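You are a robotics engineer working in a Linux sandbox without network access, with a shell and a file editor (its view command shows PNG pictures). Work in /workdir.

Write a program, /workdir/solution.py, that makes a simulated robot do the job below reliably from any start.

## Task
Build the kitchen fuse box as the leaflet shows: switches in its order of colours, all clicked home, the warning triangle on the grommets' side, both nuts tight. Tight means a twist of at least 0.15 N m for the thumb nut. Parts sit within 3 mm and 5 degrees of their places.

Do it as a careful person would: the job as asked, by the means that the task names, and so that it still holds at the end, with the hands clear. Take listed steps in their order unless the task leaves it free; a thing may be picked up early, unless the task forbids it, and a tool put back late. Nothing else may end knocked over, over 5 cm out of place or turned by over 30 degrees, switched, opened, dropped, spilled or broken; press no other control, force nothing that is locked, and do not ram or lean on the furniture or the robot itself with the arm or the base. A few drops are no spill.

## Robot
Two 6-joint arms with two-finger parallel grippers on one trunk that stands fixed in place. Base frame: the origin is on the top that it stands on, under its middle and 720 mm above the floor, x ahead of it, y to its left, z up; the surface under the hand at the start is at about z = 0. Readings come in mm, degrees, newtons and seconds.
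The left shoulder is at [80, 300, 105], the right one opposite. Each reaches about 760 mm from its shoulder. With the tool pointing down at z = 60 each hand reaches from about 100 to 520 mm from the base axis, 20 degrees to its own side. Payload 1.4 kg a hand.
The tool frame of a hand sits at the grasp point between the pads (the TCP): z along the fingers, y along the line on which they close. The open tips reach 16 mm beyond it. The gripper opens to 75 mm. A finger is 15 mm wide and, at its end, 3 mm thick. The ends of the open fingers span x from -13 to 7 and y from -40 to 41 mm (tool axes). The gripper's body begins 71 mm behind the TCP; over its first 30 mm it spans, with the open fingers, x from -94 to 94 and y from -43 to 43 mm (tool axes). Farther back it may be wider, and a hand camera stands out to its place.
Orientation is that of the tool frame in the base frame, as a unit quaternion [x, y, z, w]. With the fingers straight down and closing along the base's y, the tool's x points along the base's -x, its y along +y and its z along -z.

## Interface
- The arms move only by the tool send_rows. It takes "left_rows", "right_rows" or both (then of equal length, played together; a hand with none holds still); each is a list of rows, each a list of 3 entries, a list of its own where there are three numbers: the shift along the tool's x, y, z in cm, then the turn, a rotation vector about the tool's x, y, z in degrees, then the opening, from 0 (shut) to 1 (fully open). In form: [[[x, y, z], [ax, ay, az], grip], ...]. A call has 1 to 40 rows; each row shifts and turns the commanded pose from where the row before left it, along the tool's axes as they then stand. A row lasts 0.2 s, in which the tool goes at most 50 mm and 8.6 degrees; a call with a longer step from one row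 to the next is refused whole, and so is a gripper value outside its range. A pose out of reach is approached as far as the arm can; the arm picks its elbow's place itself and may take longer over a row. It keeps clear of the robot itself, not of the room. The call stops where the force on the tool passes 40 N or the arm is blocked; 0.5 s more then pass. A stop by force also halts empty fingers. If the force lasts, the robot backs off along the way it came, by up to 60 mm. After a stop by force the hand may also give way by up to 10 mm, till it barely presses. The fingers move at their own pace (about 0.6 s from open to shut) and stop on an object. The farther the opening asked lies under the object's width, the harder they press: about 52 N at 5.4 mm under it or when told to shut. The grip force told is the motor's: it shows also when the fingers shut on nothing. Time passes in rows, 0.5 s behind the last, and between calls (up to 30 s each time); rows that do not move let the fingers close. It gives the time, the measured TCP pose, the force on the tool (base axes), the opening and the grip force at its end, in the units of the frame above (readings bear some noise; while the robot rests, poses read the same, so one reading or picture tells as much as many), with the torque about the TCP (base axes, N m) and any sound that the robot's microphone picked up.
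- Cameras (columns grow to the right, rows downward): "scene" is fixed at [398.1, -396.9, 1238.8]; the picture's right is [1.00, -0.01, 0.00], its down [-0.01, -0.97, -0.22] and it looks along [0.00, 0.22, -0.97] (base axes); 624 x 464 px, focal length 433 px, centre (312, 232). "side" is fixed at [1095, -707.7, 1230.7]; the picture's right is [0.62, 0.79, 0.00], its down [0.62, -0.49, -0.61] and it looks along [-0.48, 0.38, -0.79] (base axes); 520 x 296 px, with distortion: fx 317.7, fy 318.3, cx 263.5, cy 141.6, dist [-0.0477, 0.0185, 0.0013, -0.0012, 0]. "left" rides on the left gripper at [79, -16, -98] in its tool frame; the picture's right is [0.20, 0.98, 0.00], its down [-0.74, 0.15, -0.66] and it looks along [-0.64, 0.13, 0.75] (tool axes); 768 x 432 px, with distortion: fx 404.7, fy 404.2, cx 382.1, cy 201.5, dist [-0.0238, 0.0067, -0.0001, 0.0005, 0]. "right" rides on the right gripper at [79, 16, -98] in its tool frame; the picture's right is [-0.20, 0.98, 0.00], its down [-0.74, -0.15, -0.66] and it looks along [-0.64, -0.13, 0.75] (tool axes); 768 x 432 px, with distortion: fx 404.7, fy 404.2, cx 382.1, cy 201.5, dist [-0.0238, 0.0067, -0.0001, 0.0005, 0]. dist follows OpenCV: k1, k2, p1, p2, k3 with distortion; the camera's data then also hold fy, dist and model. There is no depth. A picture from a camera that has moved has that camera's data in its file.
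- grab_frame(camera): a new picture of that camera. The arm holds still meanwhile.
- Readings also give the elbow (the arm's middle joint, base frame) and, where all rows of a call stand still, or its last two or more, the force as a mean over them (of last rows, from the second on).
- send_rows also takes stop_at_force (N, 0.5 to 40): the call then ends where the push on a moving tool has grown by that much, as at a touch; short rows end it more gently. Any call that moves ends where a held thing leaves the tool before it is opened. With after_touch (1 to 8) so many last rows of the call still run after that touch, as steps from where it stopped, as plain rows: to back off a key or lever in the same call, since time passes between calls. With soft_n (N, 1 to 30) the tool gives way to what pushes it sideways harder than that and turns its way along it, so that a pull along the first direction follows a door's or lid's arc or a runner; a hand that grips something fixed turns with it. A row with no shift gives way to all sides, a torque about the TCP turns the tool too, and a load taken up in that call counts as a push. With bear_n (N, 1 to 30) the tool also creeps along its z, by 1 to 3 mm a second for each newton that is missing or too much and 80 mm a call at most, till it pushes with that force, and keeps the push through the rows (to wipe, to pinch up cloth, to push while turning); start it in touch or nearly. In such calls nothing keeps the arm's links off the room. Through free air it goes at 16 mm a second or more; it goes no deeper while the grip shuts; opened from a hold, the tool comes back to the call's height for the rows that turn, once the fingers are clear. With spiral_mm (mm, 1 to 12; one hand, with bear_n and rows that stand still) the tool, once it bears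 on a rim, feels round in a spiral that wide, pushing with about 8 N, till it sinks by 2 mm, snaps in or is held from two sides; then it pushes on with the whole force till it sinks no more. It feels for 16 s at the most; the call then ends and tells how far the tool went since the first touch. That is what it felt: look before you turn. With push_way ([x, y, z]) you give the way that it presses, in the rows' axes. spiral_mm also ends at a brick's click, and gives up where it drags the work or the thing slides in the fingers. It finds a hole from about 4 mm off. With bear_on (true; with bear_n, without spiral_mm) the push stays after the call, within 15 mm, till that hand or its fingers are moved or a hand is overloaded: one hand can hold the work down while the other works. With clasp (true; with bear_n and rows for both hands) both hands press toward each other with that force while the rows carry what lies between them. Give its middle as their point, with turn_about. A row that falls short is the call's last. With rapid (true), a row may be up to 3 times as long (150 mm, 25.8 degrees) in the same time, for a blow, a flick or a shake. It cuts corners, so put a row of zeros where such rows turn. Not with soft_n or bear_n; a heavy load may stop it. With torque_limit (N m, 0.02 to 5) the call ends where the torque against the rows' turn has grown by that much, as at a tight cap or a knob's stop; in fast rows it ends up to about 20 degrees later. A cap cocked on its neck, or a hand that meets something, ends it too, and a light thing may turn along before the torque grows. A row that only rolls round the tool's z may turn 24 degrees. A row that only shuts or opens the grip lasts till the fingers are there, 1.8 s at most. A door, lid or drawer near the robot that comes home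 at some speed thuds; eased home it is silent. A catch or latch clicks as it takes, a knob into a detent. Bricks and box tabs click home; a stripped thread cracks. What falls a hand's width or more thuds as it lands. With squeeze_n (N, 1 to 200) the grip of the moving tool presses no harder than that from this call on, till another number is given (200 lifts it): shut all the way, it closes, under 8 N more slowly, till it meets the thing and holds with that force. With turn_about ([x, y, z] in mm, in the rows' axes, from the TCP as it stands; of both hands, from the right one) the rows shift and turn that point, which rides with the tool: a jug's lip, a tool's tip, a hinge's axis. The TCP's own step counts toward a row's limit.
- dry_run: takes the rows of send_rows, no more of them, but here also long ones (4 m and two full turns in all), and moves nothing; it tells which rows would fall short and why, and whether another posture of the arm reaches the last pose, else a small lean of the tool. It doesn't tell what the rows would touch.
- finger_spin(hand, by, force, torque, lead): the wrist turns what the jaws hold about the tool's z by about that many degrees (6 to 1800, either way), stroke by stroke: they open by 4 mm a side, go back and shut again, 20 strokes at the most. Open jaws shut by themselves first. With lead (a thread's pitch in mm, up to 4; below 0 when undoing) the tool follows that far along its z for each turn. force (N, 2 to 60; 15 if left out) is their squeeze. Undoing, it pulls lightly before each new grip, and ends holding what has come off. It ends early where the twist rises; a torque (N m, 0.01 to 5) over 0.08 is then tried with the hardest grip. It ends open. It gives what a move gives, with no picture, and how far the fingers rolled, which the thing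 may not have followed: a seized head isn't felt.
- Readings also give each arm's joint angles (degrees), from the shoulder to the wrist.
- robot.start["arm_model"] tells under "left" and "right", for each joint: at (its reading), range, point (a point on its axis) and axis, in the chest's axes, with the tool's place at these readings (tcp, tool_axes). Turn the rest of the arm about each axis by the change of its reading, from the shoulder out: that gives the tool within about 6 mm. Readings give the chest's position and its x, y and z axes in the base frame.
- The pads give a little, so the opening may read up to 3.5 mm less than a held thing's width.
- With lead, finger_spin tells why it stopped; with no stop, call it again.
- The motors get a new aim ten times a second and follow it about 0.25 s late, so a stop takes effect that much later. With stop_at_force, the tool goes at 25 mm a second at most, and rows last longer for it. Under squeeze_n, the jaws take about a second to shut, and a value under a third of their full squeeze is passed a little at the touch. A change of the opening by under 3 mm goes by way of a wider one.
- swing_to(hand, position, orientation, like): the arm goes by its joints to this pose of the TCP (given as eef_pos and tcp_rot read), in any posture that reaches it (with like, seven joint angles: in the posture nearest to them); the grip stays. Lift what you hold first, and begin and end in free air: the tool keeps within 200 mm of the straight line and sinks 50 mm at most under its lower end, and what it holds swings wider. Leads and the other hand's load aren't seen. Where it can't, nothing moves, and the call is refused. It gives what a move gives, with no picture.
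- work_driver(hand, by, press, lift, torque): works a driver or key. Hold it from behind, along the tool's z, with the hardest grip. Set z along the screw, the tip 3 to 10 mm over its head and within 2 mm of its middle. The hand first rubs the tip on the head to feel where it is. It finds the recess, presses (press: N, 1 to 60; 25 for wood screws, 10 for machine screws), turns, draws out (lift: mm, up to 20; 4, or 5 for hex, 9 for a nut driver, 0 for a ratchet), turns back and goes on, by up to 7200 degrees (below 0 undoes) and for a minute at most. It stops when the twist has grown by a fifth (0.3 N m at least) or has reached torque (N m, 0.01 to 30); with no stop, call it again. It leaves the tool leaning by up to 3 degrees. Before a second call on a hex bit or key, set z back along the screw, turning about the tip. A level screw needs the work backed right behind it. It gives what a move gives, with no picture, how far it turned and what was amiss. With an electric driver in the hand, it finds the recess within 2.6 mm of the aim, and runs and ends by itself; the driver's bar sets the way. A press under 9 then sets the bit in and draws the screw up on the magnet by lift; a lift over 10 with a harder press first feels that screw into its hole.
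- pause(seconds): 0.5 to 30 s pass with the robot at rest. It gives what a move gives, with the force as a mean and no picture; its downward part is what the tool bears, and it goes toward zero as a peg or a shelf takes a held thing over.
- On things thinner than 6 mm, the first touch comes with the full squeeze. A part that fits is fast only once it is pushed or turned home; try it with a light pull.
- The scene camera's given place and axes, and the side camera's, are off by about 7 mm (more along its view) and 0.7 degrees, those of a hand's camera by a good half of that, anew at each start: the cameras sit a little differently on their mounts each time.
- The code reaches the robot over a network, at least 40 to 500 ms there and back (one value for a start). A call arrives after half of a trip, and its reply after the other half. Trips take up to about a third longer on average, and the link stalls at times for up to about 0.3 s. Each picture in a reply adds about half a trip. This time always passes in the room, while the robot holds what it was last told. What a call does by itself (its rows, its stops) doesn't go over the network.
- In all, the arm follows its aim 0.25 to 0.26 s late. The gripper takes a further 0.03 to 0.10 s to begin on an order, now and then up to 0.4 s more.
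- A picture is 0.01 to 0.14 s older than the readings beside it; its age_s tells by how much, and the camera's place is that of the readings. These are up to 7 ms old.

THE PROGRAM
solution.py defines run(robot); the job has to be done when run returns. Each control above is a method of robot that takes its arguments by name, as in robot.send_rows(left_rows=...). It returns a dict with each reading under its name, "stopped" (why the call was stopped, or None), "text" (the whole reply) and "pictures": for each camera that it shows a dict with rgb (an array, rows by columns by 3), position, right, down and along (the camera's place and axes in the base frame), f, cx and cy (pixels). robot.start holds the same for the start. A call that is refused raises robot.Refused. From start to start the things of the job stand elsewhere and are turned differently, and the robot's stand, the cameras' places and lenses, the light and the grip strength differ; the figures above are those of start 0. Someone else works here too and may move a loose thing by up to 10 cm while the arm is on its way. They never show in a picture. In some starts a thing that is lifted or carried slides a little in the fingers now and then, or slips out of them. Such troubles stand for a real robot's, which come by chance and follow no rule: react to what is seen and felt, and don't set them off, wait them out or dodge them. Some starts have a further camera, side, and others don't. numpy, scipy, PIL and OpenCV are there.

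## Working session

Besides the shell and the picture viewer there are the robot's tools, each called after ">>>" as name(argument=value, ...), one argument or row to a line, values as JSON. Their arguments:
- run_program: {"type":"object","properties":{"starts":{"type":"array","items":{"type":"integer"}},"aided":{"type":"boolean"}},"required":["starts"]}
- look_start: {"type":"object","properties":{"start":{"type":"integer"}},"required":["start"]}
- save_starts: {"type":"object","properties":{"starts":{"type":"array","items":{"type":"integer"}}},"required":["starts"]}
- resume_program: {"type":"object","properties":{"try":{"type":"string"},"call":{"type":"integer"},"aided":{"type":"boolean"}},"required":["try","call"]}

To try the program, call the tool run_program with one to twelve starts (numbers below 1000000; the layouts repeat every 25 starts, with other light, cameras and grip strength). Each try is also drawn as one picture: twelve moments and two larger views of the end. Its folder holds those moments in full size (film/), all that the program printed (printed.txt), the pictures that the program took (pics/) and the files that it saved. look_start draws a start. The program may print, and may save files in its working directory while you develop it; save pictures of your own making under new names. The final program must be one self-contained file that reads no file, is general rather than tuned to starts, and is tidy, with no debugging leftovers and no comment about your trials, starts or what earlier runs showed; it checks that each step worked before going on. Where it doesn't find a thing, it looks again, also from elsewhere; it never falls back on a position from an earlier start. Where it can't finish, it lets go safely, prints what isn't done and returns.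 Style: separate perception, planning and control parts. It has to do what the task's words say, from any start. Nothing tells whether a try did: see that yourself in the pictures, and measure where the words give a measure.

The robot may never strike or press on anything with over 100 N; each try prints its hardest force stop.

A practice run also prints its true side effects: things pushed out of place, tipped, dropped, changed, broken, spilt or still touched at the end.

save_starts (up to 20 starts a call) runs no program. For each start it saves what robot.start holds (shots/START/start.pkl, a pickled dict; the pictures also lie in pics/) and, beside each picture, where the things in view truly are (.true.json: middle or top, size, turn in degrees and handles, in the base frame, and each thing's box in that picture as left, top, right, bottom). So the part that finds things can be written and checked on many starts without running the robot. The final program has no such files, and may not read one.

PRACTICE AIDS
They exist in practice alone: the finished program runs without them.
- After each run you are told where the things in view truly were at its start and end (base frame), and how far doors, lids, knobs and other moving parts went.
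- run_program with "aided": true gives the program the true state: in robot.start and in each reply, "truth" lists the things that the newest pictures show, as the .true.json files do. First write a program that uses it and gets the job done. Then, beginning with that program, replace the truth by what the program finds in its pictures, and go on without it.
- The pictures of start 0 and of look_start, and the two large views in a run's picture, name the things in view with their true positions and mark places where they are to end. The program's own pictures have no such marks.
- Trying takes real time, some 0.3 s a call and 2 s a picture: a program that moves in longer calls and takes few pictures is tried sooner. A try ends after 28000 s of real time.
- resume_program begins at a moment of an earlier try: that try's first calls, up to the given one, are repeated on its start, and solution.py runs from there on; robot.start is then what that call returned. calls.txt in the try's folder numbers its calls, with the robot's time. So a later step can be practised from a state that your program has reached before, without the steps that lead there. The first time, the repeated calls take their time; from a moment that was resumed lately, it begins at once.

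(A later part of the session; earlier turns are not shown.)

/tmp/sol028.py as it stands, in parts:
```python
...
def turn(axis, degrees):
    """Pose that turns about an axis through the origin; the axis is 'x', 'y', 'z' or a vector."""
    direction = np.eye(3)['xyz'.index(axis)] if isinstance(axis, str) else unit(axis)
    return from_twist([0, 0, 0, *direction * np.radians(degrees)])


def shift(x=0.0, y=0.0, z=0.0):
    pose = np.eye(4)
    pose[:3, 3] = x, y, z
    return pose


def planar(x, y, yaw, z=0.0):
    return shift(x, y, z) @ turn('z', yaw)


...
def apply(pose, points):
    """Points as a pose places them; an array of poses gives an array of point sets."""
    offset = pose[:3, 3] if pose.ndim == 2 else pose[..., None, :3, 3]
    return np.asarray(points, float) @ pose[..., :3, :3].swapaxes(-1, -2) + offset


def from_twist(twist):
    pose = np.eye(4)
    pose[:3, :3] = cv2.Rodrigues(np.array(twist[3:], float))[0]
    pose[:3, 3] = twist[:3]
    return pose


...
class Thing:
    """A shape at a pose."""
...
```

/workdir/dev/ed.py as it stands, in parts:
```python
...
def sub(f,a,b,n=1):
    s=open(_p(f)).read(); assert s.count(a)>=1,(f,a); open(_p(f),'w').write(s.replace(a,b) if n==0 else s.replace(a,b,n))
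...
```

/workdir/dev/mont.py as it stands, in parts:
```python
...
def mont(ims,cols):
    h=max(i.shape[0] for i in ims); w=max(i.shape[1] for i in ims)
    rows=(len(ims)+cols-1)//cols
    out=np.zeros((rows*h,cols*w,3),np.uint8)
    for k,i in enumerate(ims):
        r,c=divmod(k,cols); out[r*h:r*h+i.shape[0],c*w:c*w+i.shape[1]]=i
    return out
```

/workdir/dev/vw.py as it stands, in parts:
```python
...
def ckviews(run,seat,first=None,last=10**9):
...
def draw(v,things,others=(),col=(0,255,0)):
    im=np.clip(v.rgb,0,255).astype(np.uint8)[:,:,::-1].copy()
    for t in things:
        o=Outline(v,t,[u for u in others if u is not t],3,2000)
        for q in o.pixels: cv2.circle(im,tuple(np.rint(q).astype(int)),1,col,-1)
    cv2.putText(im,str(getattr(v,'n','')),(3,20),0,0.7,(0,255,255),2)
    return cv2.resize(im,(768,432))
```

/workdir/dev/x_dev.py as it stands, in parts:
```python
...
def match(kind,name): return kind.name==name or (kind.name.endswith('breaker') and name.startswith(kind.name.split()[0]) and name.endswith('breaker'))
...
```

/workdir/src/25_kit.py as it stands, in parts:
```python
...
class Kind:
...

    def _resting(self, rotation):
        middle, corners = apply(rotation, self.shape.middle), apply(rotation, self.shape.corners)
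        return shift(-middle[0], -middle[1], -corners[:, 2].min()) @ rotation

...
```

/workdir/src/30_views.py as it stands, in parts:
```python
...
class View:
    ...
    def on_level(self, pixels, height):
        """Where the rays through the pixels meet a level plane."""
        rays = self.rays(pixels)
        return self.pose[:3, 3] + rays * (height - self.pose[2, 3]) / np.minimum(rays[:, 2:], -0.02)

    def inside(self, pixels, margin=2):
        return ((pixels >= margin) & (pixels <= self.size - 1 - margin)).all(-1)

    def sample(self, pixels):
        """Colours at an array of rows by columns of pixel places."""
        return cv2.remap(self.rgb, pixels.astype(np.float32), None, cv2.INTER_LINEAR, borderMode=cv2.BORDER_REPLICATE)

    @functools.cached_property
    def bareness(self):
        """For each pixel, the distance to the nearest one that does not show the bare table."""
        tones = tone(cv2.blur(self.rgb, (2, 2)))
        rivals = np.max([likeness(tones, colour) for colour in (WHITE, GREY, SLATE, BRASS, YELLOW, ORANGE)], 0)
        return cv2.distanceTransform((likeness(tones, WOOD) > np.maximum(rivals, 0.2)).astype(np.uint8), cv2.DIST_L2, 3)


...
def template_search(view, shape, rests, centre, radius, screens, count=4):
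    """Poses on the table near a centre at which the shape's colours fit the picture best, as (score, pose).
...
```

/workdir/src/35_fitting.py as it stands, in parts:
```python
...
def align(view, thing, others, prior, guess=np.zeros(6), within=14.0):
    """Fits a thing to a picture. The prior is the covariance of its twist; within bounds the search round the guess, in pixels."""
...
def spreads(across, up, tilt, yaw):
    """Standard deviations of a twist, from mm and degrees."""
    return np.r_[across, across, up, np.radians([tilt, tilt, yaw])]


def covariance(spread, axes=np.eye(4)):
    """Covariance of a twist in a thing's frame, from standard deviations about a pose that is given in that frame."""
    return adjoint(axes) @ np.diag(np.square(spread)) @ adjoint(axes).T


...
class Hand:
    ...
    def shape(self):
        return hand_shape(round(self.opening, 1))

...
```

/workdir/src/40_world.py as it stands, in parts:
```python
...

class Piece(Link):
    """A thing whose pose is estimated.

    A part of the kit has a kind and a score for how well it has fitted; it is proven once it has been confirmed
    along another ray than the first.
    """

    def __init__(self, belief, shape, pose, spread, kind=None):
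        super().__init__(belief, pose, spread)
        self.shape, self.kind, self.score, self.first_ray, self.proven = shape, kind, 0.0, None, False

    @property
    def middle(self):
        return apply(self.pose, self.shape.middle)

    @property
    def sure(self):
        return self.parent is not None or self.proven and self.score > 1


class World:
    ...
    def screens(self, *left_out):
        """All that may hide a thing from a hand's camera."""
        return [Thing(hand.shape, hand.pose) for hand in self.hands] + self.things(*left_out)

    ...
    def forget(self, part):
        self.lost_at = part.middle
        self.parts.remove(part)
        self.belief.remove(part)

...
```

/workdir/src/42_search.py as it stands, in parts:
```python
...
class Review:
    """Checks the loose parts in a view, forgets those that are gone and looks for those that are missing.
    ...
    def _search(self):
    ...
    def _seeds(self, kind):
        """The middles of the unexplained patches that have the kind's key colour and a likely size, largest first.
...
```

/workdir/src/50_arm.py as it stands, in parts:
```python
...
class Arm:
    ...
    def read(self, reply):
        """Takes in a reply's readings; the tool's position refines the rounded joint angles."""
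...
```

View /workdir/view/a.png

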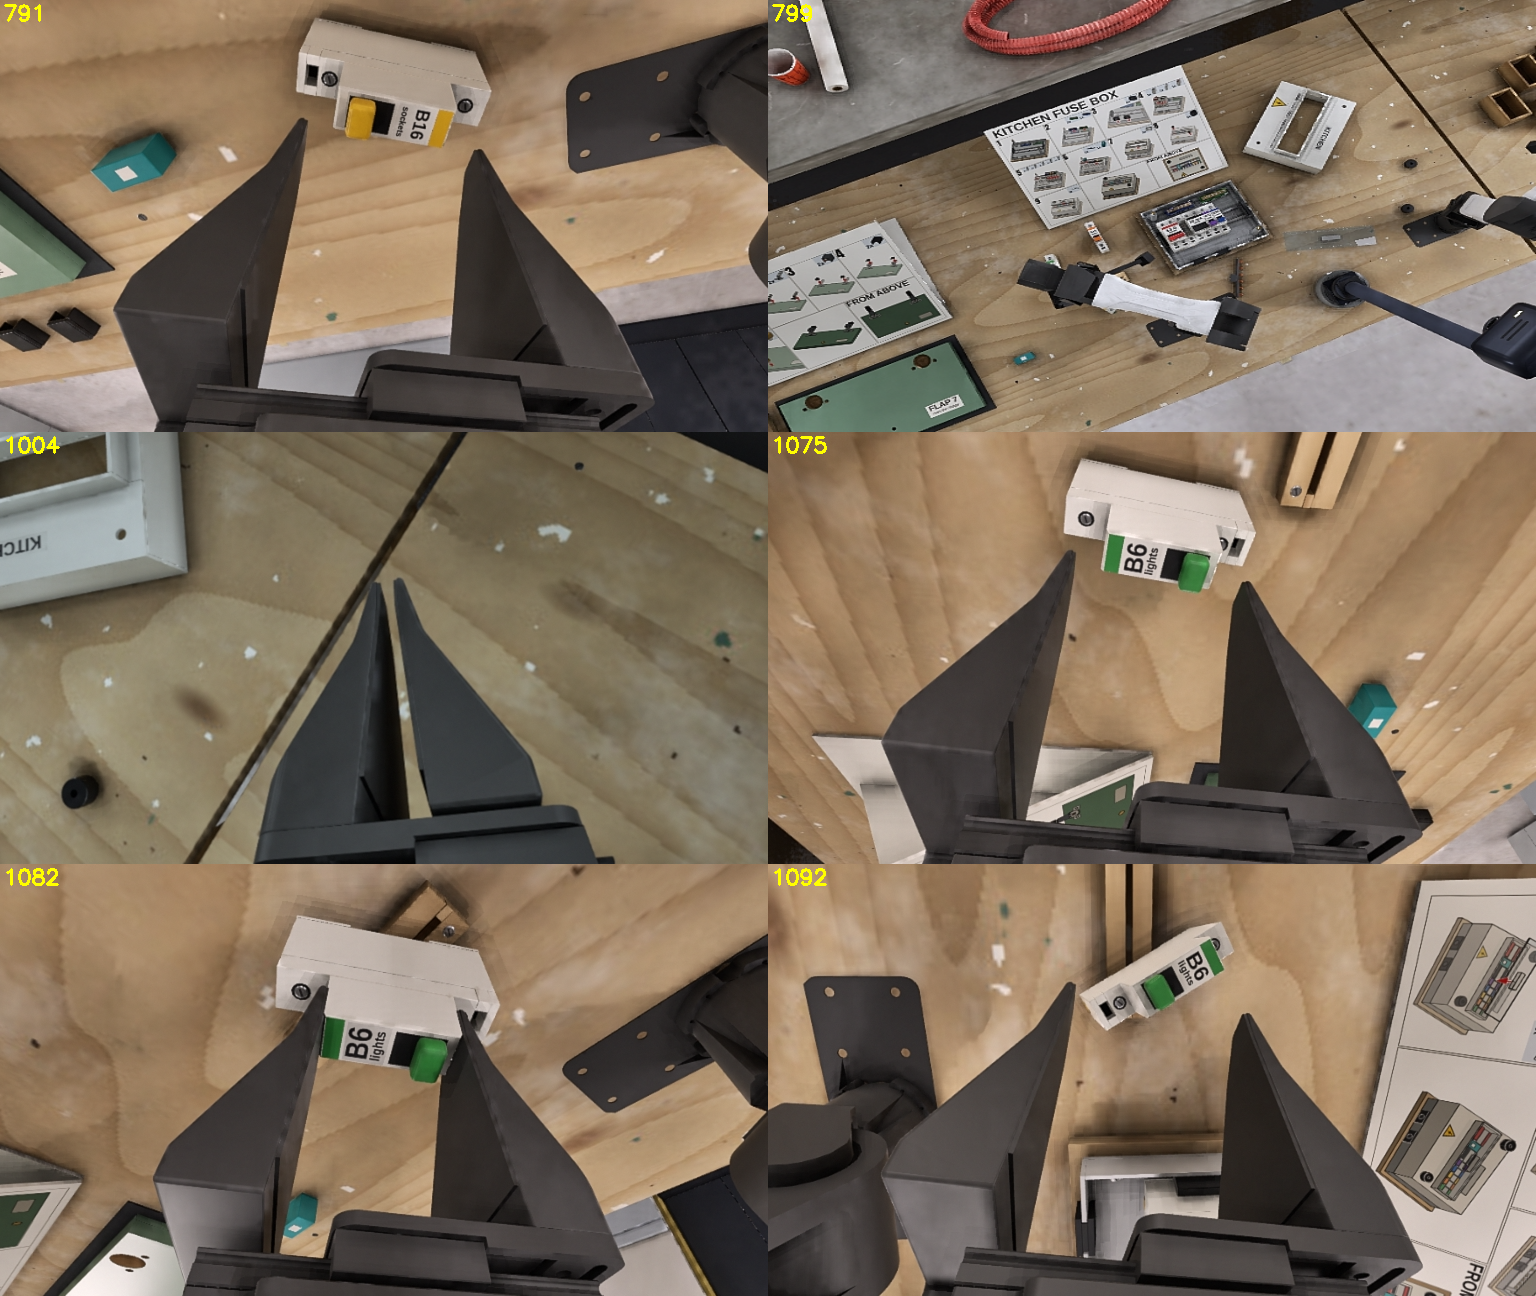

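```bash
cd /workdir; export OMP_NUM_THREADS=1 OPENBLAS_NUM_THREADS=1; cp -r src /tmp/src_030; cat > /tmp/e.py <<'E'
exec(open('/workdir/dev/ed.py').read())
sub('25_kit','''    def _resting(self, rotation):''','''    @functools.cached_property
    def leanings(self):
        """Evenly spread ways in which the part may lean on other things, with its lowest corner on the table."""
        return [self._resting(turn('x', tilt) @ turn('z', angle)) for tilt, step in ((0, 360), (18, 45), (42, 30), (68, 22.5), (90, 22.5), (110, 22.5))
                for angle in np.arange(0, 360 / len(self.twins), step)]

    def _resting(self, rotation):''')
sub('40_world','''class Piece(Link):''','''def anyhow(shape, distance, angle):
    """Covariance for a thing that may be off its pose in all ways."""
    return covariance(spreads(distance, distance, angle, angle), shift(*shape.middle))


class Piece(Link):''')
E
cat dev/ed.py; python /tmp/e.py
cat > dev/l1.py <<'E'
exec(open('/workdir/dev/vw.py').read())
run,seat,first,last=sys.argv[1],int(sys.argv[2]),int(sys.argv[3]),int(sys.argv[4]); names=sys.argv[5].split(','); ims=[]
def leaning(rv,kind,seed,screens):
    view=rv.view; centre=view.on_level(seed,30)[0,:2]; poses=[]
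    for rest in kind.leanings:
        anchor=apply(rest,kind.key_point); place=view.on_level(seed,anchor[2])[0,:2]-centre
        poses+=[planar(*place,yaw)@shift(*-anchor[:2])@rest for yaw in range(0,360,15)]
    t0=time.time(); found=template_search(view,kind.shape,poses,centre,20,screens,10); t1=time.time(); res=[]
    for score,pose in found:
        for mm,deg in ((5,8),(4,5)):
            fit=align(view,Thing(kind.shape,pose),screens,anyhow(kind.shape,mm,deg)); pose=pose@from_twist(fit.twist)
        res.append((fit.score,score,fit,pose))
    print(f'      {t1-t0:.1f}s {time.time()-t1:.1f}s')
    return res
for job,v in ckviews(run,seat,first,last):
    w=job.world
    for p in list(w.parts):
        if any(p.kind.name.startswith(n) for n in names): w.forget(p)
    if not v.hand: continue
    rv=Review.__new__(Review); rv.world,rv.view,rv.witnesses,rv.origin,rv.doubted,rv.wanted=w,v,[],v.pose[:3,3],{},[]; rv._search(); show=[]
    for k in w.kinds:
        if not any(k.name.startswith(n) for n in names): continue
        ka=k.key_area; k.key_area/=4; seeds=rv._seeds(k); k.key_area=ka
        for seed in seeds:
            tr=[t for t in D['r'].seen if match(k,t['name'])][0]
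            g=v.on_level(seed,20)[0]
            if np.linalg.norm((g-tr['centre'])[:2])>200: continue
            print(v.n,k.name,seed.round(),'true',tr['centre'],tr['tilt'])
            res=leaning(rv,k,seed,w.screens())
            for i in np.argsort([-r[0] for r in res])[:2]:
                s,ts,fit,pose=res[i]; th=Thing(k.shape,pose)
                print(f'   #{i} t {ts:.2f}',fit,(th.middle-tr['centre']).round(),f"tilt {np.degrees(np.arccos(pose[2,2])):.0f} low {apply(pose,k.shape.corners)[:,2].min():.0f}")
            show.append(Thing(k.shape,max(res,key=lambda r:r[0])[3]))
    if show: ims.append(draw(v,show,w.screens()))
cv2.imwrite('/workdir/view/a.png',mont(ims[:6],2))
E
python dev/l1.py 030_start15 7 483 546 purple,orange,blue\ b
```

```text
def _p(f): return f if f.startswith('/') else '/workdir/'+f if '/' in f else '/workdir/src/'+f
def sub(f,a,b,n=1):
    s=open(_p(f)).read(); assert s.count(a)>=1,(f,a); open(_p(f),'w').write(s.replace(a,b) if n==0 else s.replace(a,b,n))
def cut(f,a,b,new):
    s=open(_p(f)).read(); i=s.index(a); j=s.index(b,i+1) if b else len(s); open(_p(f),'w').write(s[:i]+new+s[j:])
483 purple breaker [366. 127.] true [352.0, 58.0, 19.0] 73Traceback (most recent call last):
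  File "/tmp/e.py", line 2, in <module>
    sub('25_kit','''    def _resting(self, rotation):''','''    @functools.cached_property
    ~~~^^^^^^^^^^^^^^^^^^^^^^^^^^^^^^^^^^^^^^^^^^^^^^^^^^^^^^^^^^^^^^^^^^^^^^^^^^^^^^^^^^^
        def leanings(self):
        ^^^^^^^^^^^^^^^^^^^
    ...<3 lines>...
    
    
        def _resting(self, rotation):''')
        ^^^^^^^^^^^^^^^^^^^^^^^^^^^^^^^^^
  File "<string>", line 3, in sub
FileNotFoundError: [Errno 2] No such file or directory: '/workdir/src/25_kit'
Traceback (most recent call last):
  File "/workdir/dev/l1.py", line 29, in <module>
    res=leaning(rv,k,seed,w.screens())
  File "/workdir/dev/l1.py", line 5, in leaning
    for rest in kind.leanings:
                ^^^^^^^^^^^^^
AttributeError: 'Kind' object has no attribute 'leanings'
```

```bash
cd /workdir; export OMP_NUM_THREADS=1 OPENBLAS_NUM_THREADS=1; sed -i "s#'/workdir/src/'+f#'/workdir/src/'+f+('' if f.endswith('.py') else '.py')#" dev/ed.py; python /tmp/e.py; python dev/l1.py 030_start15 7 483 546 purple,orange,blue\ b
```

```text
483 purple breaker [366. 127.] true [352.0, 58.0, 19.0] 73
      6.4s 3.3s
   #6 t 0.54 edges 0.26 of 134, colours 0.92 [-8.  3. 25.] tilt 100 low 7
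   #3 t 0.55 edges 0.19 of 150, colours 0.91 [-26. -55.  20.] tilt 112 low -3
483 orange breaker [476. 174.] true [327.0, -2.0, 9.0] 90
      6.6s 3.2s
   #3 t 0.52 edges 0.50 of 111, colours 0.99 [-7.  3.  3.] tilt 100 low -3
   #9 t 0.50 edges 0.39 of 91, colours 0.98 [-7.  3.  4.] tilt 100 low -6
486 purple breaker [464.  98.] true [352.0, 58.0, 19.0] 73
      6.8s 3.8s
   #2 t 0.62 edges 0.55 of 213, colours 0.99 [-9. -1.  2.] tilt 73 low 1
   #0 t 0.67 edges 0.52 of 192, colours 0.98 [ -2.  -6. -10.] tilt 74 low -14
486 orange breaker [544. 150.] true [327.0, -2.0, 9.0] 90
      7.0s 3.9s
   #0 t 0.65 edges 0.40 of 205, colours 0.97 [-5. -5. -6.] tilt 91 low -7
   #3 t 0.59 edges 0.38 of 204, colours 0.98 [-6. -3. -3.] tilt 91 low -4
489 purple breaker [333. 152.] true [352.0, 58.0, 19.0] 73
      7.5s 3.7s
   #1 t 0.57 edges 0.26 of 223, colours 0.91 [-41. -48.   5.] tilt 112 low -4
   #9 t 0.55 edges 0.21 of 223, colours 0.92 [-24. -41.  20.] tilt 105 low -2
489 purple breaker [321. 175.] true [352.0, 58.0, 19.0] 73
      7.4s 3.3s
   #6 t 0.54 edges 0.20 of 220, colours 0.93 [-22. -41.  17.] tilt 109 low -4
   #5 t 0.54 edges 0.19 of 214, colours 0.92 [-23. -47.  15.] tilt 116 low -4
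489 orange breaker [278.  80.] true [327.0, -2.0, 9.0] 90
      6.9s 3.6s
   #1 t 0.59 edges 0.48 of 251, colours 0.91 [-7. -0.  1.] tilt 90 low 1
   #3 t 0.58 edges 0.34 of 162, colours 0.92 [-35.   0.  36.] tilt 106 low 3
489 orange breaker [261. 106.] true [327.0, -2.0, 9.0] 90
      7.9s 3.7s
   #3 t 0.59 edges 0.39 of 253, colours 0.89 [-6.  1.  1.] tilt 94 low -1
   #1 t 0.59 edges 0.33 of 174, colours 0.92 [-32.   1.  32.] tilt 107 low -2
498 purple breaker [156. 104.] true [352.0, 58.0, 19.0] 73
      7.7s 4.3s
   #1 t 0.62 edges 0.17 of 151, colours 0.91 [ 8. -7. 16.] tilt 77 low -14
   #2 t 0.61 edges 0.20 of 76, colours 0.87 [-2. -8. 12.] tilt 83 low -15
498 purple breaker [212. 114.] true [352.0, 58.0, 19.0] 73
      7.2s 3.2s
   #0 t 0.58 edges 0.30 of 106, colours 0.95 [-13.   3.   1.] tilt 101 low -1
   #7 t 0.56 edges 0.29 of 100, colours 0.93 [-11.   2.   7.] tilt 120 low -7
498 orange breaker [ 99. 194.] true [327.0, -2.0, 9.0] 90
      7.7s 4.3s
   #0 t 0.63 edges 0.35 of 209, colours 0.94 [-7. -1.  1.] tilt 92 low -0
   #1 t 0.63 edges 0.35 of 168, colours 0.92 [-7.  1.  9.] tilt 86 low -3
501 orange breaker [190. 384.] true [327.0, -2.0, 9.0] 90
      7.9s 2.5s
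   #1 t 0.41 edges 0.70 of 33, colours 0.95 [-40.  19.  29.] tilt 93 low 5
   #2 t 0.40 edges 0.68 of 32, colours 0.96 [-43.  21.  33.] tilt 94 low 9
531 purple breaker [662.  56.] true [352.0, 58.0, 19.0] 73
      7.8s 4.1s
   #2 t 0.61 edges 0.51 of 177, colours 0.99 [-15. -15. -11.] tilt 78 low -14
   #1 t 0.62 edges 0.51 of 206, colours 0.95 [-10.   1.   7.] tilt 87 low 10
531 orange breaker [697.  54.] true [327.0, -2.0, 9.0] 90
      7.8s 3.8s
   #0 t 0.64 edges 0.39 of 201, colours 0.95 [-7.  2.  2.] tilt 88 low -0
   #1 t 0.63 edges 0.37 of 201, colours 0.93 [-7. -0.  1.] tilt 90 low 1
534 purple breaker [496.  52.] true [352.0, 58.0, 19.0] 73
      7.0s 3.6s
   #0 t 0.69 edges 0.49 of 130, colours 1.00 [-9. -0.  4.] tilt 79 low 5
   #8 t 0.62 edges 0.49 of 152, colours 0.99 [-9. -0.  5.] tilt 81 low 5
534 orange breaker [547.  19.] true [327.0, -2.0, 9.0] 90
      7.4s 3.4s
   #6 t 0.59 edges 0.36 of 180, colours 0.97 [-8. -2.  5.] tilt 102 low -3
   #1 t 0.62 edges 0.34 of 179, colours 0.98 [-7. -0.  3.] tilt 89 low 3
540 orange breaker [310. 176.] true [327.0, -2.0, 9.0] 90
      7.1s 3.4s
   #9 t 0.55 edges 0.42 of 170, colours 0.97 [-7.  3.  6.] tilt 94 low 3
   #7 t 0.55 edges 0.27 of 237, colours 0.98 [-14.  49.  29.] tilt 91 low -4
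543 purple breaker [416. 181.] true [352.0, 58.0, 19.0] 73
      6.9s 4.2s
   #1 t 0.60 edges 0.48 of 196, colours 0.99 [-9. -3. -1.] tilt 75 low -1
   #7 t 0.58 edges 0.50 of 189, colours 0.96 [-9. -2. -0.] tilt 66 low -6
543 blue breaker [628. 188.] true [418.0, -30.0, 18.0] 90
      8.3s 4.8s
   #1 t 0.61 edges 0.49 of 180, colours 0.97 [ -6. -18. -10.] tilt 95 low -14
   #0 t 0.66 edges 0.49 of 212, colours 0.97 [ -8. -10.  -6.] tilt 90 low -7
546 purple breaker [337. 166.] true [352.0, 58.0, 19.0] 73
      8.7s 4.7s
   #5 t 0.59 edges 0.53 of 198, colours 0.98 [-8. -2.  1.] tilt 73 low -0
   #6 t 0.58 edges 0.51 of 188, colours 0.92 [-9. -1.  2.] tilt 71 low -1
546 orange breaker [244. 165.] true [327.0, -2.0, 9.0] 90
      8.8s 4.8s
   #4 t 0.59 edges 0.40 of 158, colours 0.96 [-7. -1.  0.] tilt 89 low -0
   #5 t 0.58 edges 0.50 of 153, colours 0.82 [-38.  77.  50.] tilt 75 low 9
```

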